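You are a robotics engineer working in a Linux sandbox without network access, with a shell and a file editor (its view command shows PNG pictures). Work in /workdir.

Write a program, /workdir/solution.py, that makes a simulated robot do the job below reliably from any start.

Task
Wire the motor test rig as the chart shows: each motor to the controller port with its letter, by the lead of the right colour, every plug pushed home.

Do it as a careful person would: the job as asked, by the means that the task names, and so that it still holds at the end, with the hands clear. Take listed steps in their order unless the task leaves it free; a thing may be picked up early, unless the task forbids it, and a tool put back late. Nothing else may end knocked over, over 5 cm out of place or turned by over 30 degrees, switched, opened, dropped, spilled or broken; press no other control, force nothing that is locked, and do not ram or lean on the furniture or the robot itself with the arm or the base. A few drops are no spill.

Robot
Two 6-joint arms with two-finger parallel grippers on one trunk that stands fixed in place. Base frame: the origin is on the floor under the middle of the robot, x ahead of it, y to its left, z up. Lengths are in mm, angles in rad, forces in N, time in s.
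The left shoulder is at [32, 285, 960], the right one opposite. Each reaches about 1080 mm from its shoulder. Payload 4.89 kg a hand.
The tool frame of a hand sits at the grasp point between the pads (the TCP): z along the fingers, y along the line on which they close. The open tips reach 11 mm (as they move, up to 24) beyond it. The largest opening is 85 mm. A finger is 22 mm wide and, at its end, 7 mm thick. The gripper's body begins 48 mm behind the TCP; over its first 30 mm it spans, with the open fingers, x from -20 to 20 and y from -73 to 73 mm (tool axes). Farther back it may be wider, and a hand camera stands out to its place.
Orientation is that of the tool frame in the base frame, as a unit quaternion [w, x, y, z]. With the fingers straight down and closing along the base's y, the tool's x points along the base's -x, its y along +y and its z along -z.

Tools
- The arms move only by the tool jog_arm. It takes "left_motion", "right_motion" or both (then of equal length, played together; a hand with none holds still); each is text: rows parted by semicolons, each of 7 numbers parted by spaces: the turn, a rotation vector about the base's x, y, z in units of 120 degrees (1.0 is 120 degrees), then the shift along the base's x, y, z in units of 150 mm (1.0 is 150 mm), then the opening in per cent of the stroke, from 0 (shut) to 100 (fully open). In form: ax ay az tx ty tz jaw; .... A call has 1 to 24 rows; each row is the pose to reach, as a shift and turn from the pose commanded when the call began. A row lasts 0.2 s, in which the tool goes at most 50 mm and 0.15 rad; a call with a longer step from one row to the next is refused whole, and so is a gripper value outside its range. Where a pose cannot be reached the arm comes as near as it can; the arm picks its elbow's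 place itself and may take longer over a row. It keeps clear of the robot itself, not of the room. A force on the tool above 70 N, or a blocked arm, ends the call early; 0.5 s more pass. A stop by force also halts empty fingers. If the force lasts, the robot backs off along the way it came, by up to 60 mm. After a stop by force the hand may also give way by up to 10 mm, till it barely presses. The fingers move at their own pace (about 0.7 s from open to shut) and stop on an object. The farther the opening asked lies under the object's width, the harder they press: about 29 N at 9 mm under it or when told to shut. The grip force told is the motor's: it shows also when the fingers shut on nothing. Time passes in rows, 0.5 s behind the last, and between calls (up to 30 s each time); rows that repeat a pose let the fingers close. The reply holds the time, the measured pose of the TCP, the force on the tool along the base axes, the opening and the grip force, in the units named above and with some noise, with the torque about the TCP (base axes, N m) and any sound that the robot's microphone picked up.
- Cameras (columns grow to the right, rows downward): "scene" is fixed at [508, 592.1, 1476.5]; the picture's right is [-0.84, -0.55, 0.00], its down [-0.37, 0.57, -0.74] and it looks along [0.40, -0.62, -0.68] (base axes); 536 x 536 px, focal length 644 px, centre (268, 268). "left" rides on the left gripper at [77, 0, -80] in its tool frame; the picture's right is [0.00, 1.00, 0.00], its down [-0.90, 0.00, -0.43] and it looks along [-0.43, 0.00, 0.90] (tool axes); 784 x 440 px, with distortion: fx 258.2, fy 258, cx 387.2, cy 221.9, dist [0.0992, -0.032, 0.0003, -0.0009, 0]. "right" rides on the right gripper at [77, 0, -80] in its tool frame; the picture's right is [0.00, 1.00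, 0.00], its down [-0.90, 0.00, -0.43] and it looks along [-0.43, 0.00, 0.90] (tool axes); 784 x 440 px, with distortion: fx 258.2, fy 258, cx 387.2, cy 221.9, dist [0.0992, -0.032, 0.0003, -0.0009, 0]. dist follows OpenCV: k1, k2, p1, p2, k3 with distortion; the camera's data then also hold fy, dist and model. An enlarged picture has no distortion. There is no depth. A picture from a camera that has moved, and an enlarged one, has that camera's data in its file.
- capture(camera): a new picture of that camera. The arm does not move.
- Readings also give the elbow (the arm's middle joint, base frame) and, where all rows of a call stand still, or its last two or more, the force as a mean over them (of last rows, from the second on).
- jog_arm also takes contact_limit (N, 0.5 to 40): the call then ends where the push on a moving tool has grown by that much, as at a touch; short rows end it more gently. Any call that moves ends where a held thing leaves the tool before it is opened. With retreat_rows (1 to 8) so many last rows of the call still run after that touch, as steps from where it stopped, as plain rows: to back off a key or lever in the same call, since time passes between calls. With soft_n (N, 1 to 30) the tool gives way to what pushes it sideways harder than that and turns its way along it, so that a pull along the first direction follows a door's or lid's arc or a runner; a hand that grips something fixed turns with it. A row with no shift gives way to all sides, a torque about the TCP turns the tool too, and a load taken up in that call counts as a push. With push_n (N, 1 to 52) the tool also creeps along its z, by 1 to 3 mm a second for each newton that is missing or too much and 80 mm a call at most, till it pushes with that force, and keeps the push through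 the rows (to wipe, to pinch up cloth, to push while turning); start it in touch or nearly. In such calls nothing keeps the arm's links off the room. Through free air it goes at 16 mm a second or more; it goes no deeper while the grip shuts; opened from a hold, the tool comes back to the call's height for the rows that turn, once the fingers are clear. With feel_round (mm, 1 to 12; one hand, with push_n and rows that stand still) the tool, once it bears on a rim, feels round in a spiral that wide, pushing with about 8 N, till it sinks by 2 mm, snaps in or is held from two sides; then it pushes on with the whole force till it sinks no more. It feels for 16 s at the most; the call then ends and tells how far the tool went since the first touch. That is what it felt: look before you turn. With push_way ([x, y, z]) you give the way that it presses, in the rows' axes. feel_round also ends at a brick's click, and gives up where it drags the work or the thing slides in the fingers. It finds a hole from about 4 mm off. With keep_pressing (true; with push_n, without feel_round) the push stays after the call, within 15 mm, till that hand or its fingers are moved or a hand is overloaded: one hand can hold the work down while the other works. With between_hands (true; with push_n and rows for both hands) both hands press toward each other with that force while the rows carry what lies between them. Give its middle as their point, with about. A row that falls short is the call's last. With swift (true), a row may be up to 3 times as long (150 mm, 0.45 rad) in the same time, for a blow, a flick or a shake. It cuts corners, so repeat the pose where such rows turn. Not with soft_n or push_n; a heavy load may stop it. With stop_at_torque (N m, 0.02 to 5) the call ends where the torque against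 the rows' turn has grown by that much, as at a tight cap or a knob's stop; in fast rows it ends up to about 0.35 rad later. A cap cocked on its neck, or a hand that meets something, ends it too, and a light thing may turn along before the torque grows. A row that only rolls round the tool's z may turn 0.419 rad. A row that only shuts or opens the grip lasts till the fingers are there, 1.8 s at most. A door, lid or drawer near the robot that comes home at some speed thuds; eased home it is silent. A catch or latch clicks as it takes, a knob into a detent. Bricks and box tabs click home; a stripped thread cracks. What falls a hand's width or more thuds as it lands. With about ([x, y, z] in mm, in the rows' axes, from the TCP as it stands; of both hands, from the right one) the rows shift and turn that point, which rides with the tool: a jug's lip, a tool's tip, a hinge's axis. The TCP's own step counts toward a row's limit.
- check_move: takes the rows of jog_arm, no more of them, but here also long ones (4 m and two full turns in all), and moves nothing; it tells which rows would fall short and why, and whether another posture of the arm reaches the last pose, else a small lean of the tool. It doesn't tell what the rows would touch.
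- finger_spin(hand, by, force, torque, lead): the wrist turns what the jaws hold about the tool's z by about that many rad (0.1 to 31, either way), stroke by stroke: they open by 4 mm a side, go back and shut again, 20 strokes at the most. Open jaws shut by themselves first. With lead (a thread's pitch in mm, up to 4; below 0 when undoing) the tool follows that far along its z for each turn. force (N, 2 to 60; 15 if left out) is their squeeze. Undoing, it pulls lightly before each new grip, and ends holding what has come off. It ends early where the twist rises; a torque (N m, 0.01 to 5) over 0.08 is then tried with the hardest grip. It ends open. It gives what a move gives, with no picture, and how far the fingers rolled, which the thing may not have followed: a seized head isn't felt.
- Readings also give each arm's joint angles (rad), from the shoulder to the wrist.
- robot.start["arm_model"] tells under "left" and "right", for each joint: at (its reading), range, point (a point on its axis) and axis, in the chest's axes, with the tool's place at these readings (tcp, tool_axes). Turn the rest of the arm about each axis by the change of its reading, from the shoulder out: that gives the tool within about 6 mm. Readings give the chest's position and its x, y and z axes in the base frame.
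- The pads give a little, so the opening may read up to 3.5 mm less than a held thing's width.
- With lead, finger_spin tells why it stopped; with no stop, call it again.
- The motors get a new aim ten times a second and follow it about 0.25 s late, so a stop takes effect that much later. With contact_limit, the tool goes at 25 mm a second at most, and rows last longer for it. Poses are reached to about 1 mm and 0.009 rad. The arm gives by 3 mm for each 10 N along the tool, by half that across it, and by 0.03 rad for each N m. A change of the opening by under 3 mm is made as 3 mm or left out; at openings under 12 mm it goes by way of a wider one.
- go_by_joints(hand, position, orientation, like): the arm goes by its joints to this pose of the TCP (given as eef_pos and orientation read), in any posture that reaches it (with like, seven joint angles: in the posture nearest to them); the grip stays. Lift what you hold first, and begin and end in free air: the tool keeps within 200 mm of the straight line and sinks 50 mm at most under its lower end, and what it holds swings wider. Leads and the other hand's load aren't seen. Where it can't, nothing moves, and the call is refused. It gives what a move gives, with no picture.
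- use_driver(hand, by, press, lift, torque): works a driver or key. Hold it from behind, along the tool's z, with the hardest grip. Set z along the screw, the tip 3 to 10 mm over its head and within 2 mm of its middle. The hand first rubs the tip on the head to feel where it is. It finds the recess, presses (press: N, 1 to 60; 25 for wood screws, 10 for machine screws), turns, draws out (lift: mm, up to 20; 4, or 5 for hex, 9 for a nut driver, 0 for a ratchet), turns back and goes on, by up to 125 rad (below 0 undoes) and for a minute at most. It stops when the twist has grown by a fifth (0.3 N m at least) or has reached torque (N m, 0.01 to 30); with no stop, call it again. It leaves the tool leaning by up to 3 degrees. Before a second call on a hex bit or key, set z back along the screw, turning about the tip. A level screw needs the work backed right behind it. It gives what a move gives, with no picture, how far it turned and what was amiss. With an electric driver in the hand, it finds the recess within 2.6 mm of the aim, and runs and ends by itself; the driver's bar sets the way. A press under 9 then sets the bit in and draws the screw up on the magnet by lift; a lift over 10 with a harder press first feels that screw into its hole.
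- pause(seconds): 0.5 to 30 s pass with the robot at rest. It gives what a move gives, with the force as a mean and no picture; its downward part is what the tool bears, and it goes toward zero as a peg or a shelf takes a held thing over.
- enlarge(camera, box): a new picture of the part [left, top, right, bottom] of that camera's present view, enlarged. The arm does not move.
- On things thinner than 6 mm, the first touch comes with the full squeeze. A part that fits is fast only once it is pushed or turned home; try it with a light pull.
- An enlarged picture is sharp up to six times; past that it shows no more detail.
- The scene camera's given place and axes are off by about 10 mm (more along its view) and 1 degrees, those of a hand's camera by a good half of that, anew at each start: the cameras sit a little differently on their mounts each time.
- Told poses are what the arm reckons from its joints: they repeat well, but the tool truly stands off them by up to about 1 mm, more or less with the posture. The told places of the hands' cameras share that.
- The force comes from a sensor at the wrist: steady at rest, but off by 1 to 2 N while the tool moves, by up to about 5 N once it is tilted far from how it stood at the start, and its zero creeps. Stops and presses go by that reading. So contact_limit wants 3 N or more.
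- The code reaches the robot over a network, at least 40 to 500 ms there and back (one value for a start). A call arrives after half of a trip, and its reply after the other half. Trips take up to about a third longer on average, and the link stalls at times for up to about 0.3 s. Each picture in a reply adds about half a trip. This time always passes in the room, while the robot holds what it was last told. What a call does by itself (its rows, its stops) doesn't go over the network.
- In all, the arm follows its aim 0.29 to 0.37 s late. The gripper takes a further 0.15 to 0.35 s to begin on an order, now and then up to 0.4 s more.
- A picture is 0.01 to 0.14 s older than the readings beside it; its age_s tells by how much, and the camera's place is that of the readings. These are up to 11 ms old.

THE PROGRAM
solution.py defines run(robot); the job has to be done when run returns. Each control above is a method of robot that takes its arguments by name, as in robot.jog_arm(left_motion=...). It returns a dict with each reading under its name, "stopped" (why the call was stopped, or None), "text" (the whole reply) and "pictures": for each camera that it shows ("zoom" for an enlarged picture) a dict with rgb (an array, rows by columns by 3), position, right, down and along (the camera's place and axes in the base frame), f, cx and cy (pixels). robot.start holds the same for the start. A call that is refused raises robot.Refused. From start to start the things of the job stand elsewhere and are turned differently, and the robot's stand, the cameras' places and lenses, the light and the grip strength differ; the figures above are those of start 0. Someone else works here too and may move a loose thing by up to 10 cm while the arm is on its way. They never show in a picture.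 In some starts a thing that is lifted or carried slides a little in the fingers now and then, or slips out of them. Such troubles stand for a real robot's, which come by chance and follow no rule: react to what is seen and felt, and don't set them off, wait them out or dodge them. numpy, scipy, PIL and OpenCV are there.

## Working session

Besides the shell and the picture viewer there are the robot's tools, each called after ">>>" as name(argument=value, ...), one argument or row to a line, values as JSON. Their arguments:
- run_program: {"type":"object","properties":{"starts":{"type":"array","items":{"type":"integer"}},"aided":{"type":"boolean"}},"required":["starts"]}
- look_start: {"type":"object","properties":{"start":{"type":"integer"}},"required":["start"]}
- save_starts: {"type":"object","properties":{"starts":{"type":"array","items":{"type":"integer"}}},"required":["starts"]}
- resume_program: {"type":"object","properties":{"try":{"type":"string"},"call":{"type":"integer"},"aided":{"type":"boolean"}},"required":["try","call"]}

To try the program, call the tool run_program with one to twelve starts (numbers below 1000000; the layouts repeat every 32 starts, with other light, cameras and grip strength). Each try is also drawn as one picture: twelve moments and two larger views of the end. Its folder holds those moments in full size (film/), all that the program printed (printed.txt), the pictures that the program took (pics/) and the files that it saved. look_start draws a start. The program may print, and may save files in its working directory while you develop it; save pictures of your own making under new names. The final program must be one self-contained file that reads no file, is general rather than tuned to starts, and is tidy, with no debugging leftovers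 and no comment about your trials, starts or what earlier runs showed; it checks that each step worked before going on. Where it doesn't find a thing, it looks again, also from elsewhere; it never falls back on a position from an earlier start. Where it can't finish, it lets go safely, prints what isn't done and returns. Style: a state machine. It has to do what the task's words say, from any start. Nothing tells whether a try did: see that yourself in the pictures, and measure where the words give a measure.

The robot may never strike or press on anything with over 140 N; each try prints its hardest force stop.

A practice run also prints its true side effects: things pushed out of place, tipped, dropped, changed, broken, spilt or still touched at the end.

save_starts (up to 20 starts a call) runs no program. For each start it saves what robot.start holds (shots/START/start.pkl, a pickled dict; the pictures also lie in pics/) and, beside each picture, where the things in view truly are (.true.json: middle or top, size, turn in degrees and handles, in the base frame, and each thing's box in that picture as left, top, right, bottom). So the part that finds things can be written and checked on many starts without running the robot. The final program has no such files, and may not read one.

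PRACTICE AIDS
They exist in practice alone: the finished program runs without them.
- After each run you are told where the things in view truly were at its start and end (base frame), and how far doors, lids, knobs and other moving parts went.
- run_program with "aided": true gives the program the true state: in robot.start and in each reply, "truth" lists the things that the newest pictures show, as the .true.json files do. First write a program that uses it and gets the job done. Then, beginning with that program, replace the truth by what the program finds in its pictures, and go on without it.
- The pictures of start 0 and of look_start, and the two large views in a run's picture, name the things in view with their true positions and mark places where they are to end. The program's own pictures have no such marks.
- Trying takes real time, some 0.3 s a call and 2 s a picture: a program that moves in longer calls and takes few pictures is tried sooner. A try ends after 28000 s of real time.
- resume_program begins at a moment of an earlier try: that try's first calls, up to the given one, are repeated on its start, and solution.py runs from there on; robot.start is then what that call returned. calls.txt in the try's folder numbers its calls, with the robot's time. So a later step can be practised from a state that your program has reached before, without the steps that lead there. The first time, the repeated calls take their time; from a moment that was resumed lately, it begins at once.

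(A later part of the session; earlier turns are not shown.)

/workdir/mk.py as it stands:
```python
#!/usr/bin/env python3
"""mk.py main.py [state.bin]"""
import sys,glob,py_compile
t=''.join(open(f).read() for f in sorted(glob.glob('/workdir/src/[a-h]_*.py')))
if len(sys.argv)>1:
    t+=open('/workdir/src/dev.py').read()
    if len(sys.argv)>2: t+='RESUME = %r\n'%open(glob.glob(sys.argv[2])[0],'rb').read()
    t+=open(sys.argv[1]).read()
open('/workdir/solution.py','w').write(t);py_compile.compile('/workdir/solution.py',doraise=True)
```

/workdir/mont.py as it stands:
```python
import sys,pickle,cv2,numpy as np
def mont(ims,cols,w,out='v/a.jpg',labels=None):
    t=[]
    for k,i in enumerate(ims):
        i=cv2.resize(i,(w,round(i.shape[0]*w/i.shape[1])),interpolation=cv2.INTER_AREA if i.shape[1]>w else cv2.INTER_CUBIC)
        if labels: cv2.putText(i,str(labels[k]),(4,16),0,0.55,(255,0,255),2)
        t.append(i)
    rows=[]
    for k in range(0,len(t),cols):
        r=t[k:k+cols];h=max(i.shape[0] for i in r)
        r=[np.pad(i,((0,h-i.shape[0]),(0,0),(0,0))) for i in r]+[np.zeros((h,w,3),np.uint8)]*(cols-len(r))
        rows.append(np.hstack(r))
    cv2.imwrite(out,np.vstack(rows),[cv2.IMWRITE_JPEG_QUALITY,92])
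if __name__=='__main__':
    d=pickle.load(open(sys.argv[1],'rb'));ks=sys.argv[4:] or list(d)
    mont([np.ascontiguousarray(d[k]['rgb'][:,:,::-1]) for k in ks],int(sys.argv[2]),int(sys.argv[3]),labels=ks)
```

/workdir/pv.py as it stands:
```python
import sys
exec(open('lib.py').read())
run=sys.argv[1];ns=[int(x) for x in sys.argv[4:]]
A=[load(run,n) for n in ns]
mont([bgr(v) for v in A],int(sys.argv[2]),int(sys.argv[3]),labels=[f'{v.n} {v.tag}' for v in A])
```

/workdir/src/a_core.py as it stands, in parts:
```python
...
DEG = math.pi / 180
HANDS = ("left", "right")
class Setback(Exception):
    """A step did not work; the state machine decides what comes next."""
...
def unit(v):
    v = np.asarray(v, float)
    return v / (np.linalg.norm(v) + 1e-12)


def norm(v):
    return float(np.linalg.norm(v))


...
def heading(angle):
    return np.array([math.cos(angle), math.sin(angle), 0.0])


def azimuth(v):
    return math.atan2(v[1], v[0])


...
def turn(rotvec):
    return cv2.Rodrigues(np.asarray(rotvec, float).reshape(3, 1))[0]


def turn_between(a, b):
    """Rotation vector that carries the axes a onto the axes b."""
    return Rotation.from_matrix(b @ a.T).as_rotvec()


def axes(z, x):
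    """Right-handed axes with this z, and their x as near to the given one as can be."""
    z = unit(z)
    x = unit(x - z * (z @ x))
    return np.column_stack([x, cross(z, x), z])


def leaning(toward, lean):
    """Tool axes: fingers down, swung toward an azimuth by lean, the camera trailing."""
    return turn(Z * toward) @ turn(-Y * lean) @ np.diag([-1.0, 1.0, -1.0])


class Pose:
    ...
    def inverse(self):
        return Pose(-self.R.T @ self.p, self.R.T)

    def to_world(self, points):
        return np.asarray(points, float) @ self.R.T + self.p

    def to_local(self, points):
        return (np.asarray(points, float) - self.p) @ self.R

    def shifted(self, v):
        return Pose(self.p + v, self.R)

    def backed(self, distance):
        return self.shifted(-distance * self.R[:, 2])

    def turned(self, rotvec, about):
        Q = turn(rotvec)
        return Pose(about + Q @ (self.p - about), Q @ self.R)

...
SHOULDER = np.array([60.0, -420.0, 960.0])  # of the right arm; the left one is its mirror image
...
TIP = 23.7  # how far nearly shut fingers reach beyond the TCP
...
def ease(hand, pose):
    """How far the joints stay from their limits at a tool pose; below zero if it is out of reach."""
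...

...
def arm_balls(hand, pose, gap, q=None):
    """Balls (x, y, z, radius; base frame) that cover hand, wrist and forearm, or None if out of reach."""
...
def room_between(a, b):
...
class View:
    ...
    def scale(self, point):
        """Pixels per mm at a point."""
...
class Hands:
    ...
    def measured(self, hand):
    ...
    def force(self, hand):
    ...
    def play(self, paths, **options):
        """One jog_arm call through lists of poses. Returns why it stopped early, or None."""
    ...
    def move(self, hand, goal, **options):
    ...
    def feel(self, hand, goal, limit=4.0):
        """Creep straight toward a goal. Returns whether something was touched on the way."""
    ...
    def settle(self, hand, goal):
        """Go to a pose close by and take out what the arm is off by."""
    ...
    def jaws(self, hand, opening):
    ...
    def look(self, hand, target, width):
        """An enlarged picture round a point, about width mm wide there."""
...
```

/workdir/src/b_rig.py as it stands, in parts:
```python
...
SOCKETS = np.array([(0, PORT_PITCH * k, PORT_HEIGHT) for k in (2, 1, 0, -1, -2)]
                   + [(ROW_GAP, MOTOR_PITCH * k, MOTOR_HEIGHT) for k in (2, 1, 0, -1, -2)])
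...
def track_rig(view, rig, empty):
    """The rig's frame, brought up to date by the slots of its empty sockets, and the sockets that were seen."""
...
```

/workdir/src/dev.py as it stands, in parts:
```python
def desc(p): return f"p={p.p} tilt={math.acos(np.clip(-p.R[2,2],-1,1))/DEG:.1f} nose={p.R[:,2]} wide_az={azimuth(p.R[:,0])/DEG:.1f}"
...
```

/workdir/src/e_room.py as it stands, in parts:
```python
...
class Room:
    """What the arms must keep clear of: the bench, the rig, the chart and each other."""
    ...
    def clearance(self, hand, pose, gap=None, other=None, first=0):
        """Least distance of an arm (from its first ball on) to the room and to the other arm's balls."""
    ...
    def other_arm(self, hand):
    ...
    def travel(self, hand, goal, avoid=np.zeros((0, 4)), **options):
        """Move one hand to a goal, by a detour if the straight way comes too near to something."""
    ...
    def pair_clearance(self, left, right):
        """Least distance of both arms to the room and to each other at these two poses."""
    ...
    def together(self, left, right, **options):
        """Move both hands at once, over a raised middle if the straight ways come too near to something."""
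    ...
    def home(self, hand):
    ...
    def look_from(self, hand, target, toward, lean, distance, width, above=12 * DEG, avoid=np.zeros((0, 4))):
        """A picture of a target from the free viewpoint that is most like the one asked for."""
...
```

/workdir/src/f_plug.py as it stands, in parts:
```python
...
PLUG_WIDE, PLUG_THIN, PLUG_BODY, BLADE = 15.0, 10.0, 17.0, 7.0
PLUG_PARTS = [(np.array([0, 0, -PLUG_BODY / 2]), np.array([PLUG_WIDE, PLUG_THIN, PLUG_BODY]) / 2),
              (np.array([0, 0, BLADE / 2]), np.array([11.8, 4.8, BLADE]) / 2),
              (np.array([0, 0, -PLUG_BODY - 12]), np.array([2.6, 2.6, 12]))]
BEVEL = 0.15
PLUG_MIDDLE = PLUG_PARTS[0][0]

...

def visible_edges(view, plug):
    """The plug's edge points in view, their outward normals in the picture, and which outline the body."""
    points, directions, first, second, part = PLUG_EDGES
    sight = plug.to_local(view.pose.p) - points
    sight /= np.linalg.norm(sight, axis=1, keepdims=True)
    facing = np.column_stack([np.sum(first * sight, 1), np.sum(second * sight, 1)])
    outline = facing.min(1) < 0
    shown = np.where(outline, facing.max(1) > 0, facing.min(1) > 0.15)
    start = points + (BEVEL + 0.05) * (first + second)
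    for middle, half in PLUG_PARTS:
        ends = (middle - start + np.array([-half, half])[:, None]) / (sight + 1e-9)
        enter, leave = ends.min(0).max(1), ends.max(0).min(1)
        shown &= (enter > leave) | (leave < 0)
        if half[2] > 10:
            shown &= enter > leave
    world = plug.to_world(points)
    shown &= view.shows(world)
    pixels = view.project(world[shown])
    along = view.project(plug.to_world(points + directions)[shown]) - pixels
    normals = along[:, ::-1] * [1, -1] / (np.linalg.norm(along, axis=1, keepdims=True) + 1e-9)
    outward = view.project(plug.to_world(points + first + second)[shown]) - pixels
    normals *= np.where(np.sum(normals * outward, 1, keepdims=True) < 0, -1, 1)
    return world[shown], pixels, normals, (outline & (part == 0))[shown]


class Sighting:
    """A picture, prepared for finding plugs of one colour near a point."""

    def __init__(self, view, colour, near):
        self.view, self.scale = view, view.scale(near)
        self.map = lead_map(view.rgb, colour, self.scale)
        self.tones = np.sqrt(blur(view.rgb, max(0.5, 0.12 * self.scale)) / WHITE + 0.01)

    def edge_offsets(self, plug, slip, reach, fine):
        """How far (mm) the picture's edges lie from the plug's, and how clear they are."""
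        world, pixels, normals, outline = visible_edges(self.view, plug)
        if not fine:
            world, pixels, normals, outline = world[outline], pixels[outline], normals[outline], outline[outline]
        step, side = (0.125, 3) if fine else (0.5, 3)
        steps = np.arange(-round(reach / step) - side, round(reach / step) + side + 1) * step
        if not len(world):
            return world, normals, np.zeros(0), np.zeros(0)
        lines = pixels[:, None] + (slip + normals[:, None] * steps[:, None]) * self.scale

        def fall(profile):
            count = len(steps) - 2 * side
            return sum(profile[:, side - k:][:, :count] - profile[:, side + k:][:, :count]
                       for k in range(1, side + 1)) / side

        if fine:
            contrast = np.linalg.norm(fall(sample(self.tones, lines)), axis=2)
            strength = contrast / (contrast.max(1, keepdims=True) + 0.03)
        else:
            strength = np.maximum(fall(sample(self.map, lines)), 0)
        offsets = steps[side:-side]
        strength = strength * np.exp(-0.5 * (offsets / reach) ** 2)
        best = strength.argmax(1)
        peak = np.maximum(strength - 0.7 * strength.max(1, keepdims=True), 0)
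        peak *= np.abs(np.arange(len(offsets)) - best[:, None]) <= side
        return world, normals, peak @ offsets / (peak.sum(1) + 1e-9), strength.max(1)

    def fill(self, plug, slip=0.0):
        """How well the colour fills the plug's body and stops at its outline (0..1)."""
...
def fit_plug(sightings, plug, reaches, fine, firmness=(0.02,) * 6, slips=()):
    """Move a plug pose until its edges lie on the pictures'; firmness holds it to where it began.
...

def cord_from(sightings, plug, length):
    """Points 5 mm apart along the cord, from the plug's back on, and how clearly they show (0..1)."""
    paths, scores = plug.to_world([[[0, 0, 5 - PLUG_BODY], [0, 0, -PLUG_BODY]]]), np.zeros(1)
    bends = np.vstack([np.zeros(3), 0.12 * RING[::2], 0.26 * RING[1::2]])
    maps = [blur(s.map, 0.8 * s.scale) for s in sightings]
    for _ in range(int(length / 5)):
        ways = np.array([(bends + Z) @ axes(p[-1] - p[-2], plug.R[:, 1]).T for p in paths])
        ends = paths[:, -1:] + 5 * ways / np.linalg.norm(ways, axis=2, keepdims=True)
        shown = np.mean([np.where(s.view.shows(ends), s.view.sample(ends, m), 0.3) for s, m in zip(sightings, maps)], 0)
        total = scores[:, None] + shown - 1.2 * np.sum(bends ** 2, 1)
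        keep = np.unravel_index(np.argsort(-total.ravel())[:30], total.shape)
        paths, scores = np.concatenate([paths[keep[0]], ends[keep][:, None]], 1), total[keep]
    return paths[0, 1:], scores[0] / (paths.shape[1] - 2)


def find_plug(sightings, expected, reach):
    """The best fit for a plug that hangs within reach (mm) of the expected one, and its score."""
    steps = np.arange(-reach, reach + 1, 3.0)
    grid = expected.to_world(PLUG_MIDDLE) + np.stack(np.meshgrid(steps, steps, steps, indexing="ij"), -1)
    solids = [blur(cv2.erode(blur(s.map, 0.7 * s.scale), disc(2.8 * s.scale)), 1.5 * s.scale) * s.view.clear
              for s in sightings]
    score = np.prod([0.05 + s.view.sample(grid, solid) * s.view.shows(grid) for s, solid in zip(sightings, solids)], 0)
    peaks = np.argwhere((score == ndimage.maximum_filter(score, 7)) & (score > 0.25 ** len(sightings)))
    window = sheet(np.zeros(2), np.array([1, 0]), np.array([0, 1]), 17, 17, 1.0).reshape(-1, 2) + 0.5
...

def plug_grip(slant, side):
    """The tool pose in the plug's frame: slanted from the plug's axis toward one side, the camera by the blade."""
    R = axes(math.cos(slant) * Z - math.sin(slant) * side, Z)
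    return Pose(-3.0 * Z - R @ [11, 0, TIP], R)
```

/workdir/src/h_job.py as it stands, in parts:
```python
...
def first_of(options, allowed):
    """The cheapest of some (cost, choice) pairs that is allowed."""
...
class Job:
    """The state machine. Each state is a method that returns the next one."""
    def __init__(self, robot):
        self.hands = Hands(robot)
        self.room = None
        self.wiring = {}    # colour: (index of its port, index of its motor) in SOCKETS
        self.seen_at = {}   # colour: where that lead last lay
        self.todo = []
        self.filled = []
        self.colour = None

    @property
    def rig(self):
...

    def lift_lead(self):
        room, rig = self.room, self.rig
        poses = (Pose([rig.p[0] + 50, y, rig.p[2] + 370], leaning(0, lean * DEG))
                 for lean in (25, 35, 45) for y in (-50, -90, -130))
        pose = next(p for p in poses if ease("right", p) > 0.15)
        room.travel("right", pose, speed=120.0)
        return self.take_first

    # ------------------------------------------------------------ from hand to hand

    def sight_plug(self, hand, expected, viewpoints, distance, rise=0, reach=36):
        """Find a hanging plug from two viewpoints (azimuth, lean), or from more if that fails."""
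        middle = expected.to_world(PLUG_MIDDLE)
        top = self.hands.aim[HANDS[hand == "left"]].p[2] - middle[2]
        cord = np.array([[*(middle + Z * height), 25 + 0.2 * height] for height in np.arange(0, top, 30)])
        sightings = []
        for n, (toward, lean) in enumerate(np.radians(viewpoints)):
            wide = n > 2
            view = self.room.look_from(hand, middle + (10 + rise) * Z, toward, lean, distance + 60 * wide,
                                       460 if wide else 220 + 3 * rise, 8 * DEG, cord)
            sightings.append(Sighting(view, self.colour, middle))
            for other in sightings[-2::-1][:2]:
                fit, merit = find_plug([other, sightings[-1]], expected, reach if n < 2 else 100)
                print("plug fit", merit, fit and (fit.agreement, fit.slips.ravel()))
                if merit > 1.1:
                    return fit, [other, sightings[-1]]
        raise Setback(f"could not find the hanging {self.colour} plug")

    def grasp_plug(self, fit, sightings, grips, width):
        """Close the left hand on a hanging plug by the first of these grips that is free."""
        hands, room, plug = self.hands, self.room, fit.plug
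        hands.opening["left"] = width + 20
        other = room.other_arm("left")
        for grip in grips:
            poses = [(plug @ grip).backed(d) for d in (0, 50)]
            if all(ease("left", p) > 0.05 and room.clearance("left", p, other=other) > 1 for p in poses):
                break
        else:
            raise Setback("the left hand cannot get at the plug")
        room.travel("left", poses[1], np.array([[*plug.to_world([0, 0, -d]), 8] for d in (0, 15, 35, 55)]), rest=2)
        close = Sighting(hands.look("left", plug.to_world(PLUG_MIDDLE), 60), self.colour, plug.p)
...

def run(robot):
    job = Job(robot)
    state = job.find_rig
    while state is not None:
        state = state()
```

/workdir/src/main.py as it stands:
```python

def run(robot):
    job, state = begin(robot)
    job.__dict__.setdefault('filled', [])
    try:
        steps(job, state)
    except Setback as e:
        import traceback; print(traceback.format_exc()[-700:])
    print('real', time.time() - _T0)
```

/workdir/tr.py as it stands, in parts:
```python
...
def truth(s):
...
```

>>> resume_program(
  try="016_start13",
  call=147,
)

```text
start 13: the program ran to its end; ended at 351 s after 12 calls; force stops 0; side effects: mr yellow lead out is still touched; mr yellow lead is still touched; picture: runs/017_start13/film.png
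truly, at the start (base frame, mm): red lead middle [933.0, 142.0, 752.0]; red plug middle [1026.0, 148.0, 755.0], turned -6.0 degrees; red plug middle [1022.0, 114.0, 755.0], turned 8.0 degrees; green lead middle [932.0, 48.0, 752.0]; green plug middle [1021.0, 78.0, 755.0], turned 1.0 degrees; green plug middle [1026.0, 44.0, 755.0], turned 14.0 degrees; blue lead middle [798.0, -48.0, 752.0]; blue plug middle [890.0, -35.0, 755.0], turned -6.0 degrees; blue plug middle [889.0, -69.0, 755.0], turned 4.0 degrees; yellow lead middle [943.0, -106.0, 753.0]; yellow plug middle [1024.0, -61.0, 755.0], turned -162.0 degrees; yellow plug middle [1034.0, -93.0, 755.0], turned 167.0 degrees; white lead middle [848.0, -126.0, 752.0]; white plug middle [942.0, -122.0, 755.0], turned -11.0 degrees; white plug middle [937.0, -155.0, 755.0], turned 1.0 degrees; motor test rig middle [878.0, 337.0, 783.0], turned -86.0 degrees
truly, at the end (base frame, mm): red lead middle [933.0, 142.0, 752.0]; red plug middle [1026.0, 148.0, 755.0], turned -6.0 degrees; red plug middle [1022.0, 114.0, 755.0], turned 8.0 degrees; green lead middle [910.0, 303.0, 876.0]; green plug middle [840.0, 371.0, 798.0], turned -88.0 degrees; green plug middle [910.0, 225.0, 822.0], turned 95.0 degrees; blue lead middle [798.0, -48.0, 752.0]; blue plug middle [890.0, -35.0, 755.0], turned -101.0 degrees; blue plug middle [889.0, -69.0, 755.0], turned 169.0 degrees; yellow lead middle [827.0, 256.0, 967.0]; yellow plug middle [781.0, 214.0, 945.0], turned -85.0 degrees; yellow plug middle [835.0, 244.0, 837.0], turned -19.0 degrees; white lead middle [848.0, -126.0, 752.0]; white plug middle [942.0, -122.0, 755.0], turned 99.0 degrees; white plug middle [937.0, -156.0, 755.0], turned 2.0 degrees; motor test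 rig middle [878.0, 337.0, 783.0], turned -86.0 degrees
resumed plug_motor [-0.1 -0.1  0. ] [-0.1  0.   0.1]
1 [ 0.4 -0.1  0.6] 14.7 []
2 [-0.2  0.   0.8] 14.7 []
3 [ 0.5 -0.3  1. ] 14.7 []
4 [ 0.6 -0.3 -0.4] 14.7 []
5 [0.7 0.1 0.9] 15.4 ['heard: pop']
```

```bash
cd /workdir && python3 pv.py 017_start13 2 800 44 45 46 47 48 49
```

```text
(no output)
```

View /workdir/v/a.jpg

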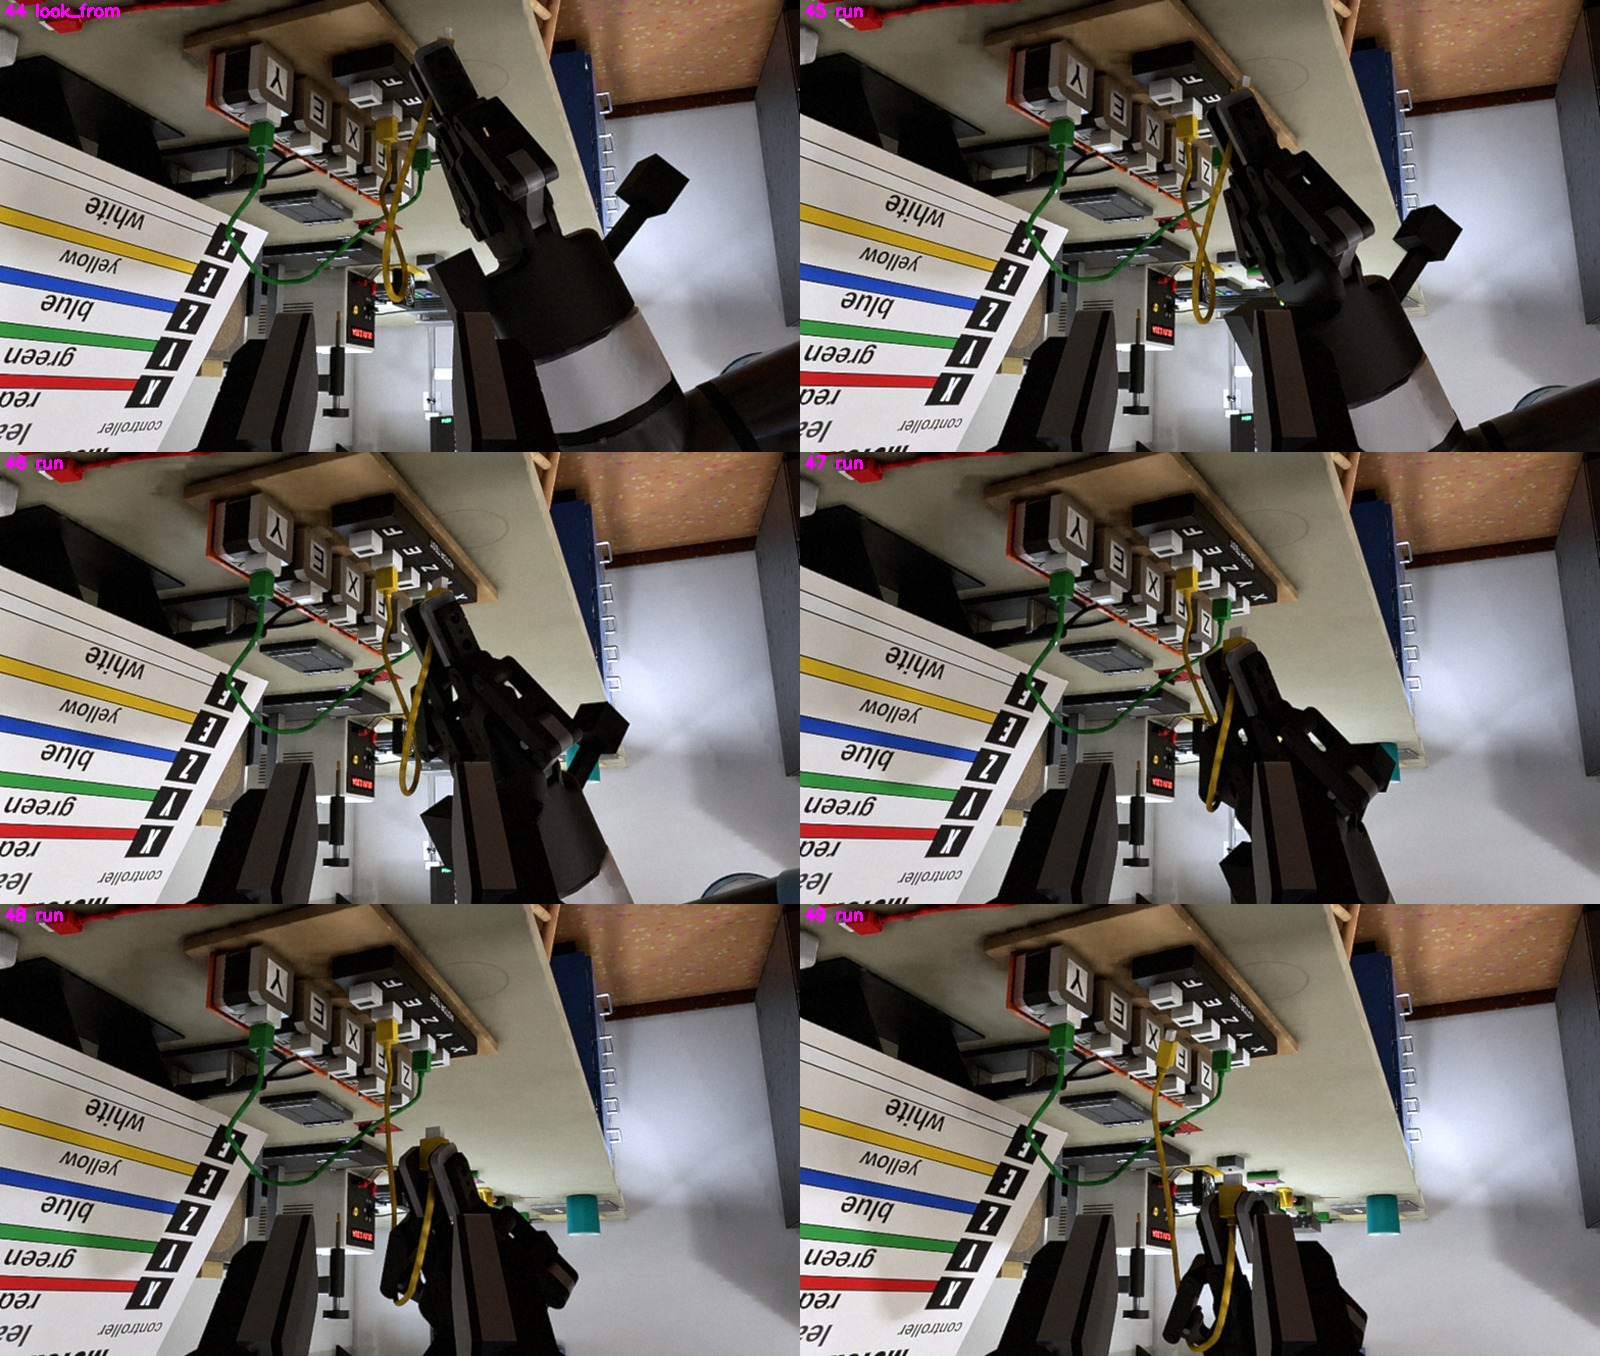

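```bash
cd /workdir && cat > k1.py <<'EOF'
exec(open('lib.py').read())
from tr import truth
def rigs():
    out=[]
    for s in range(32):
        r=[t for t in truth(s) if 'rig' in t['name']][0]
        yaw=(r['yaw']+90)*DEG;c=np.array(r['centre'],float)
        out.append(Pose(np.r_[(c-35.5*heading(yaw))[:2],750],turn(Z*yaw)))
    return out
class H: opening={'left':30.,'right':3.}
if __name__=='__main__':
  R=rigs()
  print([(int(r.p[0]),int(r.p[1]),int(azimuth(r.R[:,0])/DEG)) for r in R])
  for s in sorted(range(32),key=lambda s:-norm(R[s].p-SHOULDER))[:4]+[min(range(32),key=lambda s:R[s].p[0]),min(range(32),key=lambda s:R[s].p[1])]:
    rig=R[s];room=Room(H,rig);room.chart=Pose(rig.p+[300,-80,200],axes(X,-Y))
    for m in (5,6,7,9):
        A=rig.to_world(SOCKETS[m]);best={}
        for psi,d,h,az,sl,ls in itertools.product((0,10,20,30,40,50),(150,180),(80,),range(50,121,10),(65,80),(48,)):
            plug=Pose(np.r_[(A-d*heading(psi*DEG))[:2],750+h],axes(-Z,heading(psi*DEG)))
            L=plug@plug_grip(ls*DEG,X)
            Rr=leaning(az*DEG,sl*DEG);Rt=Pose(plug.p+82*Z-Rr@[0,0,12],Rr)
            c=min(room.pair_clearance(L,Rt),room.pair_clearance(L.backed(50),Rt))
            if c>3: best.setdefault((psi,d),[]).append(az)
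        print(s,rig.p[:2].round(),m,{k:(min(v),max(v)) for k,v in best.items()})
EOF
python3 k1.py
```

```text
Traceback (most recent call last):
  File "/workdir/k1.py", line 12, in <module>
    R=rigs()
  File "/workdir/k1.py", line 6, in rigs
    r=[t for t in truth(s) if 'rig' in t['name']][0]
      ~~~~~~~~~~~~~~~~~~~~~~~~~~~~~~~~~~~~~~~~~~~^^^
IndexError: list index out of range
```

```bash
cd /workdir && python3 - <<'EOF'
from tr import truth
for s in range(32):
    r=[t for t in truth(s) if 'rig' in t['name']]
    print(s,[(t['centre'][:2],t['yaw']) for t in r],end='; ')
EOF
```

```text
0 [([799.0, 178.0], -82.0)]; 1 [([824.0, 196.0], -100.0)]; 2 [([706.0, 215.0], -91.0)]; 3 [([810.0, 187.0], -85.0)]; 4 [([791.0, 292.0], -86.0)]; 5 [([854.0, 232.0], -98.0)]; 6 [([811.0, 161.0], -98.0)]; 7 [([896.0, 327.0], -94.0)]; 8 [([715.0, 235.0], -80.0)]; 9 [([844.0, 262.0], -90.0)]; 10 [([786.0, 212.0], -93.0)]; 11 [([868.0, 272.0], -90.0)]; 12 [([830.0, 272.0], -102.0)]; 13 [([878.0, 337.0], -86.0)]; 14 [([763.0, 243.0], -78.0)]; 15 [([805.0, 152.0], -104.0)]; 16 [([737.0, 233.0], -90.0)]; 17 [([719.0, 218.0], -106.0)]; 18 [([826.0, 279.0], -100.0)]; 19 [([865.0, 257.0], -97.0)]; 20 [([870.0, 262.0], -80.0)]; 21 [([806.0, 359.0], -77.0)]; 22 [([807.0, 320.0], -89.0)]; 23 []; 24 [([721.0, 301.0], -96.0)]; 25 [([823.0, 315.0], -88.0)]; 26 [([811.0, 296.0], -86.0)]; 27 [([817.0, 346.0], -74.0)]; 28 [([768.0, 200.0], -93.0)]; 29 [([851.0, 177.0], -89.0)]; 30 [([856.0, 192.0], -96.0)]; 31 [([811.0, 171.0], -80.0)]; 
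```

```bash
cd /workdir && sed -i "s/r=\[t for t in truth(s) if 'rig' in t\['name'\]\]\[0\]/r=([t for t in truth(s) if 'rig' in t['name']]+[dict(centre=[800,250,783],yaw=-90)])[0]/" k1.py && time python3 k1.py | tail -24
```

```text
7 [861. 329.] 5 {}
7 [861. 329.] 6 {}
7 [861. 329.] 7 {}
7 [861. 329.] 9 {}
13 [843. 335.] 5 {(40, 180): (50, 90), (50, 180): (50, 90)}
13 [843. 335.] 6 {(40, 180): (50, 100), (50, 180): (50, 100)}
13 [843. 335.] 7 {(50, 180): (50, 110)}
13 [843. 335.] 9 {}
21 [771. 351.] 5 {(40, 150): (50, 100), (40, 180): (50, 110), (50, 150): (50, 100), (50, 180): (50, 110)}
21 [771. 351.] 6 {(30, 150): (50, 110), (30, 180): (50, 120), (40, 150): (50, 110), (40, 180): (50, 120), (50, 150): (50, 110), (50, 180): (50, 120)}
21 [771. 351.] 7 {(30, 150): (50, 120), (30, 180): (50, 120), (40, 150): (50, 120), (40, 180): (50, 120), (50, 150): (50, 110), (50, 180): (50, 120)}
21 [771. 351.] 9 {(20, 180): (50, 110), (30, 150): (50, 120), (30, 180): (50, 120), (40, 150): (50, 120), (40, 180): (50, 120), (50, 150): (50, 120), (50, 180): (50, 120)}
27 [783. 336.] 5 {(40, 150): (50, 100), (40, 180): (50, 110), (50, 150): (50, 100), (50, 180): (50, 110)}
27 [783. 336.] 6 {(30, 150): (50, 110), (30, 180): (50, 120), (40, 150): (50, 110), (40, 180): (50, 120), (50, 150): (50, 110), (50, 180): (50, 120)}
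27 [783. 336.] 7 {(30, 150): (50, 110), (30, 180): (50, 120), (40, 150): (50, 110), (40, 180): (50, 120), (50, 150): (50, 110), (50, 180): (50, 120)}
27 [783. 336.] 9 {(20, 180): (50, 110), (30, 180): (50, 120), (40, 180): (50, 120), (50, 150): (50, 110), (50, 180): (50, 120)}
2 [671. 216.] 5 {(30, 150): (50, 120), (30, 180): (50, 120), (40, 150): (50, 120), (40, 180): (50, 120), (50, 150): (50, 120), (50, 180): (50, 120)}
2 [671. 216.] 6 {(20, 150): (50, 110), (20, 180): (50, 110), (30, 150): (50, 120), (30, 180): (50, 120), (40, 150): (50, 120), (40, 180): (50, 120), (50, 150): (50, 120), (50, 180): (50, 120)}
2 [671. 216.] 7 {(20, 150): (50, 110), (20, 180): (50, 110), (30, 150): (50, 120), (30, 180): (50, 120), (40, 150): (50, 120), (40, 180): (50, 120), (50, 150): (50, 120), (50, 180): (50, 120)}
2 [671. 216.] 9 {(10, 150): (50, 100), (10, 180): (50, 100), (20, 150): (50, 110), (20, 180): (50, 110), (30, 150): (50, 120), (30, 180): (50, 120), (40, 150): (50, 120), (40, 180): (50, 120), (50, 150): (50, 120), (50, 180): (50, 120)}
15 [771. 161.] 5 {(20, 180): (50, 110), (30, 150): (50, 120), (30, 180): (50, 120), (40, 150): (50, 120), (40, 180): (50, 120), (50, 150): (50, 120), (50, 180): (50, 120)}
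15 [771. 161.] 6 {(20, 180): (50, 110), (30, 150): (50, 120), (30, 180): (50, 120), (40, 150): (50, 120), (40, 180): (50, 120), (50, 150): (50, 120), (50, 180): (50, 120)}
15 [771. 161.] 7 {(10, 180): (50, 100), (20, 180): (50, 110), (30, 150): (50, 120), (30, 180): (50, 120), (40, 150): (50, 120), (40, 180): (50, 120), (50, 150): (50, 120), (50, 180): (50, 120)}
15 [771. 161.] 9 {(10, 180): (50, 100), (20, 180): (50, 110), (30, 150): (50, 120), (30, 180): (50, 120), (40, 150): (50, 120), (40, 180): (50, 120), (50, 150): (50, 120), (50, 180): (50, 120)}
real	0m5.035s
user	0m4.604s
sys	0m0.068s
```

```bash
cd /workdir && sed -i "s/axes(-Z,heading(psi\*DEG)))/axes(-Z,-heading(psi*DEG)))/; s/(0,10,20,30,40,50),(150,180),(80,)/(0,10,20,30,40,50),(170,),(80,)/; s/{k:(min(v),max(v))/{k[0]:(min(v),max(v))/" k1.py && time python3 k1.py | tail -24
```

```text
7 [861. 329.] 5 {}
7 [861. 329.] 6 {}
7 [861. 329.] 7 {0: (90, 100), 10: (100, 100), 20: (110, 110)}
7 [861. 329.] 9 {0: (90, 110), 10: (100, 120), 20: (110, 120), 30: (120, 120)}
13 [843. 335.] 5 {}
13 [843. 335.] 6 {}
13 [843. 335.] 7 {0: (90, 100), 10: (100, 110), 20: (110, 110)}
13 [843. 335.] 9 {0: (90, 110), 10: (100, 120), 20: (110, 120), 30: (120, 120)}
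21 [771. 351.] 5 {10: (100, 100)}
21 [771. 351.] 6 {0: (90, 100), 10: (100, 110), 20: (110, 110), 30: (120, 120)}
21 [771. 351.] 7 {0: (90, 110), 10: (100, 120), 20: (110, 120), 30: (120, 120)}
21 [771. 351.] 9 {0: (90, 120), 10: (100, 120), 20: (110, 120), 30: (120, 120)}
27 [783. 336.] 5 {0: (90, 90), 10: (100, 100), 20: (110, 110)}
27 [783. 336.] 6 {0: (90, 100), 10: (100, 110), 20: (110, 110), 30: (120, 120)}
27 [783. 336.] 7 {0: (90, 110), 10: (100, 120), 20: (110, 120), 30: (120, 120)}
27 [783. 336.] 9 {0: (90, 120), 10: (100, 120), 20: (110, 120), 30: (120, 120)}
2 [671. 216.] 5 {0: (90, 120), 10: (100, 120), 20: (110, 120), 30: (120, 120)}
2 [671. 216.] 6 {0: (90, 120), 10: (100, 120), 20: (110, 120), 30: (120, 120)}
2 [671. 216.] 7 {0: (90, 120), 10: (100, 120), 20: (110, 120), 30: (120, 120)}
2 [671. 216.] 9 {0: (90, 120), 10: (100, 120), 20: (110, 120), 30: (120, 120)}
15 [771. 161.] 5 {0: (90, 120), 10: (100, 120), 20: (110, 120), 30: (120, 120)}
15 [771. 161.] 6 {0: (90, 120), 10: (100, 120), 20: (110, 120), 30: (120, 120)}
15 [771. 161.] 7 {0: (90, 120), 10: (100, 120), 20: (110, 120), 30: (120, 120)}
15 [771. 161.] 9 {0: (90, 120), 10: (100, 120), 20: (110, 120), 30: (120, 120)}
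real	0m3.631s
user	0m3.637s
sys	0m0.061s
```

```bash
cd /workdir && cp src/h_job.py old_h_job_P.txt && python3 - <<'EOF'
s=open('src/f_plug.py').read()
s=s.replace('''def visible_edges(view, plug):''','''def visible_edges(view, plug, pinched=False):''')
s=s.replace('''    for middle, half in PLUG_PARTS:
        ends =''','''    for middle, half in PLUG_PARTS + PINCHING_FINGERS * pinched:
        ends =''')
s=s.replace('''BEVEL = 0.15
''','''PINCH = 5.5  # so much of the body's front end is between the right fingers
PINCHING_FINGERS = [(np.array([side * 11.0, 0, 10 - PINCH]), np.array([3.6, 60, 12])) for side in (-1, 1)]
BEVEL = 0.15
''')
s=s.replace('''    def __init__(self, view, colour, near):
        self.view, self.scale = view, view.scale(near)''','''    def __init__(self, view, colour, near, pinched=False):
        self.view, self.scale, self.pinched = view, view.scale(near), pinched''')
s=s.replace("visible_edges(self.view, plug)","visible_edges(self.view, plug, self.pinched)")
a=s.index('def cord_from');b=s.index('def find_plug')
s=s[:a]+s[b:]
s=s.replace('''def plug_grip(slant, side):''','''def nose_grip(side):
    """The tool pose in the plug's frame that pinches the narrow faces' front end, coming from one side."""
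    R = axes(-side, Z)
    return Pose((11 - PINCH) * Z - R @ [0, 0, TIP - 9], R)


def plug_grip(slant, side):''')
open('src/f_plug.py','w').write(s)

s=open('src/h_job.py').read()
a=s.index('    def lift_lead');b=s.index('def run(robot)')
s=s[:a]+'''    def lift_lead(self):
        room, rig = self.room, self.rig
        options = [(lean + 0.2 * abs(y + 50) + 0.3 * (50 - x),
                    Pose([rig.p[0] + x, y, rig.p[2] + 370], leaning(35 * DEG, lean * DEG)))
                   for lean in (25, 35, 45) for x in (50, 25) for y in (-50, -90, -130)]
        room.travel("right", first_of(options, lambda pose: ease("right", pose) > 0.15), speed=120.0)
        return self.take_first

    # ------------------------------------------------------------ from hand to hand

    def sight_plug(self, hand, expected, viewpoints, distance, reach, pinched=False):
        """Find a plug that the other hand holds up, from two viewpoints (azimuth, lean) or more."""
        middle = expected.to_world(PLUG_MIDDLE)
        top = max(self.hands.aim[HANDS[hand == "left"]].p[2] - middle[2], 120)
        cord = np.array([[*(middle + Z * height), 25 + 0.2 * height] for height in np.arange(0, top, 30)])
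        sightings = []
        for n, (toward, lean) in enumerate(np.radians(viewpoints)):
            wide = n > 2
            view = self.room.look_from(hand, middle, toward, lean, distance + 60 * wide,
                                       460 if wide else 110 + 3.5 * reach, 8 * DEG, cord)
            sightings.append(Sighting(view, self.colour, middle, pinched))
            for other in sightings[-2::-1][:2]:
                fit, merit = find_plug([other, sightings[-1]], expected, reach if n < 2 else 100)
                print("plug fit", merit, fit and (fit.agreement, fit.slips.ravel()))
                if merit > 1.1:
                    return fit, [other, sightings[-1]]
        raise Setback(f"could not find the {self.colour} plug")

    def grasp_plug(self, hand, fit, sightings, grips, width):
        """Close a hand on a plug by the first of these grips that is free."""
        hands, room, plug = self.hands, self.room, fit.plug
        hands.opening[hand] = width + 20
        other = room.other_arm(hand)
        grip = first_of(enumerate(grips), lambda grip: all(
            ease(hand, pose) > 0.05 and room.clearance(hand, pose, other=other) > 0
            for pose in (plug @ grip, (plug @ grip).backed(50))))
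        cord = np.array([[*plug.to_world([0, 0, -d]), 8] for d in (0, 15, 35, 55)])
        room.travel(hand, (plug @ grip).backed(50), cord, rest=2)
        close = Sighting(hands.look(hand, plug.to_world(PLUG_MIDDLE), 60), self.colour, plug.p, sightings[0].pinched)
        before = plug
        plug, slips, agreement = fit_plug(sightings + [close], plug, (2.5, 1.5, 1.0, 0.7), True, slips=fit.slips)
        print("close fit", agreement, plug.p - before.p, turn_between(before.R, plug.R) / DEG, slips.ravel(), desc(plug), close.fill(plug, slips[2]))
        if close.fill(plug, slips[2]) < 0.2:
            raise Setback("the plug is not where it was seen")
        hands.settle(hand, plug @ grip)
        self.held[hand] = hands.measured(hand).inverse() @ plug
        print("force", hands.force(hand), hands.measured(hand).p - (plug @ grip).p)
        gap = hands.jaws(hand, 0.0)
        print("gap", gap)
        self.check_held(hand)
        if not width - 3.5 < gap < width + 1.2:
            raise Setback(f"the fingers did not close squarely on the {self.colour} plug")

    def check_held(self, hand):
        """Look at the plug between the fingers and bring its place in the hand up to date."""
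        hands = self.hands
        plug = hands.measured(hand) @ self.held[hand]
        view = hands.look(hand, plug.p, 60)
        view.clear[:] = 1
        sighting = Sighting(view, self.colour, plug.p)
        plug, _, agreement = fit_plug([sighting], plug, (2.5, 1.5, 1.0, 0.7), True, (0.05, 0.05, 0.05, 20, 20, 20))
        held = hands.measured(hand).inverse() @ plug
        print("held", agreement, (held.p - self.held[hand].p) @ held.R, turn_between(self.held[hand].R, held.R) @ held.R / DEG)

    def take_first(self):
        """The left hand takes the hanging plug by its narrow faces."""
        self.hands.opening["left"] = 60.0
        top = self.hands.aim["right"]
        ahead = heading(azimuth(-top.R[:, 0]))
        expected = Pose(top.p - 230 * Z, axes(0.2 * ahead - Z, -ahead))
        fit, sightings = self.sight_plug("left", expected, [(-75, 32), (-15, 30), (-50, 25), (-100, 30), (10, 20)], 270, 36)
        print("A", desc(fit.plug.shifted(-top.p)))
        self.grasp_plug("left", fit, sightings, [plug_grip(36 * DEG, Y)], PLUG_WIDE)
        return self.let_hang

    def let_hang(self):
        """The right hand lets go, and the left one holds the lead out with the other plug hanging."""
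        hands, room, rig = self.hands, self.room, self.rig
        options = [(lean + 0.3 * abs(x) + 0.1 * abs(y - aside), Pose([rig.p[0] + x, y, rig.p[2] + 400], leaning(-55 * DEG, lean * DEG)))
                   for aside in [min(rig.p[1] - 240, 10)] for lean in (10, 18, 26, 34) for x in (0, -20, -40)
                   for y in aside + np.array([0, 30, 60])]
        hang = first_of(options, lambda pose: ease("left", pose) > 0.12)
        if hands.opening["right"] == 0:
            options = [(abs(lean - 25) + abs(toward + 55), Pose(hang.p + 175 * heading(toward * DEG) - 90 * Z, leaning(5 * DEG, lean * DEG)))
                       for lean in (25, 35, 45) for toward in (-55, -70, -85)]
            room.together(hang, first_of(options, lambda pose: room.pair_clearance(hang, pose) > 10), speed=120.0)
            hands.jaws("right", 45.0)
            hands.move("right", hands.aim["right"].shifted([-20, -60, 40]))
        else:
            room.travel("left", hang, speed=120.0)
        return self.pinch_second

    def pinch_second(self):
        """The right hand takes the hanging plug by its nose, and leaves the body free for the left one."""
        hands, top = self.hands, self.hands.aim["left"]
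        ahead = heading(azimuth(-top.R[:, 0]))
        expected = Pose(top.p + 50 * ahead - 250 * Z, axes(-Z - 0.15 * ahead, heading(-40 * DEG)))
        hands.opening["right"] = 60.0
        fit, sightings = self.sight_plug("right", expected, [(75, 40), (20, 40), (50, 30), (0, 30), (95, 40)], 320, 45)
        print("B", desc(fit.plug.shifted(-top.p)))
        self.grasp_plug("right", fit, sightings, [nose_grip(Y), nose_grip(-Y)], PLUG_WIDE)
        return self.plug_motor

    # ------------------------------------------------------------ into the sockets

    def seat(self, socket, height=0.0):
        """The left tool's pose with its plug so high over a socket: by ports from the front, by motors from the left."""
        poses = [self.rig @ Pose(SOCKETS[socket] + height * Z, axes(-Z, side * X)) @ self.held["left"].inverse() for side in (-1, 1)]
        return max(poses, key=lambda pose: pose.R[:, 2] @ self.rig.R @ (X if socket < 5 else -Y))

    def offer_pose(self, left_poses):
        """Where the right hand holds the second plug, ahead of the rig, while the left hand is at the motor."""
        port, motor = self.wiring[self.colour]
        held, room = self.held["right"], self.room
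        options = []
        for ahead, aside, toward, lean in itertools.product((-70, -90), (-110, -140, -80), (80, 90, 70), (72, 80, 88)):
            R = leaning(toward * DEG, lean * DEG)
            plug = Pose(self.rig.to_world([ahead, SOCKETS[motor, 1] + aside, 105]), R @ held.R)
            options.append((abs(ahead + 70) + abs(aside + 110) + abs(toward - 80) + lean, plug @ held.inverse()))

        def allowed(pose):
            plug = pose @ held
            take = plug @ plug_grip(48 * DEG, -X * np.sign(plug.R[0, 0]))
            return (all(room.pair_clearance(left, pose.shifted(rise * Z)) > 8 for left, rise in left_poses)
                    and all(ease("left", p) > 0.08 and room.clearance("left", p, 30) > 10 for p in (take, take.backed(50))))

        return first_of(options, allowed)

    def check_rig(self, socket):
        """Look at the rig from where the left hand is. Returns whether the socket's slot is in plain view."""
        view = self.hands.look("left", self.rig.to_world(SOCKETS[socket]), 300)
        rig, seen = track_rig(view, self.rig, [k for k in range(10) if k not in self.filled])
        print("rig", rig.p - self.rig.p, (azimuth(rig.R[:, 0]) - self.yaw) / DEG, np.array(seen))
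        self.room.rig = rig
        return socket in seen

    def push_home(self, socket):
        hands = self.hands
        self.check_held("left")
        hands.settle("left", self.seat(socket, BLADE + 3))
        print("before", hands.force("left"))
        hands.play({"left": [hands.aim["left"]] * 3}, push_n=35, push_way=[0, 0, -1], feel_round=5)
        off = self.rig.to_local((hands.measured("left") @ self.held["left"]).p) - SOCKETS[socket]
        print("pushed", off, hands.force("left"), [l[:70] for l in hands.reply["text"].split("\\n") if not l.startswith(("left", "right", "chest", "clock"))])
        if "snap" not in hands.reply["text"]:
            raise Setback("the plug did not snap home")
        self.filled.append(socket)

    def let_go(self, socket, width, way):
        hands = self.hands
        hands.jaws("left", width + 11)
        touched = hands.feel("left", hands.aim["left"].shifted(45 * way), 4.0)
        print("backed", touched, hands.force("left"))
        hands.look("left", self.rig.to_world(SOCKETS[socket] + 5 * Z), 70)

    def plug_motor(self):
        hands, room = self.hands, self.room
        motor = self.wiring[self.colour][1]
        high = self.seat(motor, 130)
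        right = self.offer_pose([(high, 50), (self.seat(motor, 25), 0)])
        room.together(high, right.shifted(50 * Z), speed=120.0, rest=2)
        print(self.check_rig(motor))
        right = self.offer_pose([(self.seat(motor, 25), 0)])
        room.together(self.seat(motor, 25), right, speed=80.0, rest=1)
        self.push_home(motor)
        way = unit(Z - hands.aim["left"].R[:, 2])
        self.let_go(motor, PLUG_WIDE, way)
        hands.move("left", hands.aim["left"].shifted(120 * way), speed=80.0)
        return self.take_second

    def take_second(self):
        """The left hand takes the plug that the right one offers by its broad faces."""
        hands, room = self.hands, self.room
        hands.opening["left"] = 45.0
        hands.move("left", hands.aim["left"].shifted(-200 * X))
        expected = hands.measured("right") @ self.held["right"]
        fit, sightings = self.sight_plug("left", expected, [(-70, 36), (-10, 36), (-45, 25), (-90, 30), (10, 20)], 250, 12, True)
        print("B2", desc(fit.plug), fit.plug.p - expected.p, turn_between(expected.R, fit.plug.R) / DEG)
        side = -X * np.sign(fit.plug.R[0, 0])
        self.grasp_plug("left", fit, sightings, [plug_grip(48 * DEG, side)], PLUG_THIN)
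        hands.jaws("right", 28.0)
        hands.move("right", hands.aim["right"].backed(70), speed=100.0)
        room.travel("right", room.home("right"))
        return self.plug_port

    def plug_port(self):
        hands, room = self.hands, self.room
        port = self.wiring[self.colour][0]
        high = self.seat(port, 60)
        hands.move("left", high.turned(self.rig.R[:, 1] * 20 * DEG, high.p).shifted(-60 * X), speed=100.0, rest=2)
        print(self.check_rig(port))
        hands.move("left", self.seat(port, 25), speed=80.0, rest=1)
        self.push_home(port)
        self.let_go(port, PLUG_THIN, -hands.aim["left"].R[:, 2])
        hands.move("left", hands.aim["left"].backed(100), speed=80.0)
        print("out", hands.force("left"))
        room.look_from("left", self.rig.to_world([30, 0, 110]), self.yaw, 40 * DEG, 400, 520)
        room.travel("left", room.home("left"))
        room.look_from("right", self.rig.to_world([30, 0, 110]), self.yaw + 80 * DEG, 50 * DEG, 480, 450)
        self.todo.remove(self.colour)
        return self.choose_lead if self.todo else None


'''+s[b:]
s=s.replace("        self.colour = None\n","        self.colour = None\n        self.held = {}      # hand: the pose of the plug in its fingers, in the tool's frame\n")
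open('src/h_job.py','w').write(s)
s=open('src/main.py').read()
s=s.replace("    job.__dict__.setdefault('filled', [])\n","    job.__dict__.setdefault('filled', []); job.__dict__.setdefault('held', {})\n")
open('src/main.py','w').write(s)
EOF
ls runs/010_start13/*.bin runs/009_start13/*.bin | tr '\n' ' '; cat > k2.py <<'EOF'
exec(open('k1.py').read().split("if __name__")[0])
R=rigs()
for s in (7,13,21,27,2,15,29,17):
    rig=R[s];job=Job.__new__(Job);job.hands=H;H.opening={'left':0.,'right':0.};job.room=room=Room(H,rig);room.chart=Pose(rig.p+[300,-80,200],axes(X,-Y))
    job.held={'left':plug_grip(36*DEG,Y).inverse(),'right':nose_grip(Y).inverse()};job.colour='c'
    out=[]
    for p,m in ((1,9),(3,8),(0,7),(4,6),(2,5)):
        job.wiring={'c':(p,m)}
        try:
            r=job.offer_pose([(job.seat(m,130),50),(job.seat(m,25),0)]);plug=r@job.held['right']
            take=plug@plug_grip(48*DEG,-X*np.sign(plug.R[0,0]))
            out.append(f"{(rig.to_local(plug.p)-[0,SOCKETS[m,1],0])[:2].round()} az{azimuth(r.R[:,2])/DEG:.0f} l{math.acos(-r.R[2,2])/DEG:.0f} e{ease('right',r):.2f} c{room_between(arm_balls('left',take,30.),arm_balls('right',r,15.)):.1f}")
        except Setback: out.append('none %.2f'%ease('left',job.seat(m,130)))
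    print(s,out)
EOF
python3 k2.py
```

```text
runs/010_start13/state_000_find_rig.bin runs/010_start13/state_002_measure_rig.bin runs/010_start13/state_018_study_chart.bin runs/010_start13/state_021_choose_lead.bin runs/010_start13/state_023_pick_cord.bin runs/010_start13/state_030_lift_lead.bin runs/010_start13/state_031_take_first.bin runs/010_start13/state_041_let_hang.bin runs/010_start13/state_045_regrip.bin 7 ['[ -70. -110.] az80 l72 e0.25 c5.2', '[ -70. -110.] az80 l72 e0.31 c5.2', '[ -70. -110.] az80 l72 e0.37 c5.2', 'none 0.02', 'none -1.00']
13 ['[ -70. -110.] az80 l72 e0.24 c5.2', '[ -70. -110.] az80 l72 e0.30 c5.2', '[ -70. -110.] az80 l72 e0.36 c5.2', '[ -70. -110.] az80 l72 e0.42 c5.2', '[ -70. -110.] az80 l72 e0.22 c5.2']
21 ['[ -70. -110.] az80 l72 e0.26 c5.2', '[ -70. -110.] az80 l72 e0.33 c5.2', '[ -70. -110.] az80 l72 e0.39 c5.2', '[ -70. -110.] az80 l72 e0.46 c5.2', '[ -70. -110.] az80 l72 e0.52 c5.2']
27 ['[ -70. -110.] az80 l72 e0.24 c5.2', '[ -70. -110.] az80 l72 e0.30 c5.2', '[ -70. -110.] az80 l72 e0.37 c5.2', '[ -70. -110.] az80 l72 e0.43 c5.2', '[ -70. -110.] az80 l72 e0.50 c5.2']
2 ['[ -70. -110.] az80 l72 e0.15 c5.2', '[ -70. -110.] az80 l72 e0.22 c5.2', '[ -70. -110.] az80 l72 e0.30 c5.2', '[ -70. -110.] az80 l72 e0.38 c5.2', '[ -70. -110.] az80 l72 e0.45 c5.2']
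15 ['[ -70. -110.] az80 l72 e0.11 c5.2', '[ -70. -110.] az80 l72 e0.17 c5.2', '[ -70. -110.] az80 l72 e0.23 c5.2', '[ -70. -110.] az80 l72 e0.29 c5.2', '[ -70. -110.] az80 l72 e0.35 c5.2']
29 ['[ -70. -110.] az80 l72 e0.10 c5.2', '[ -70. -110.] az80 l72 e0.15 c5.2', '[ -70. -110.] az80 l72 e0.21 c5.2', '[ -70. -110.] az80 l72 e0.27 c5.2', '[ -70. -110.] az80 l72 e0.33 c5.2']
17 ['[ -70. -110.] az80 l72 e0.21 c5.2', '[ -70. -110.] az80 l72 e0.28 c5.2', '[ -70. -110.] az80 l72 e0.35 c5.2', '[ -70. -110.] az80 l72 e0.42 c5.2', '[ -70. -110.] az80 l72 e0.48 c5.2']ls: cannot access 'runs/009_start13/*.bin': No such file or directory
```

```bash
cd /workdir && ./mk.py src/main.py runs/010_start13/state_030_lift_lead.bin
```

```text
(no output)
```

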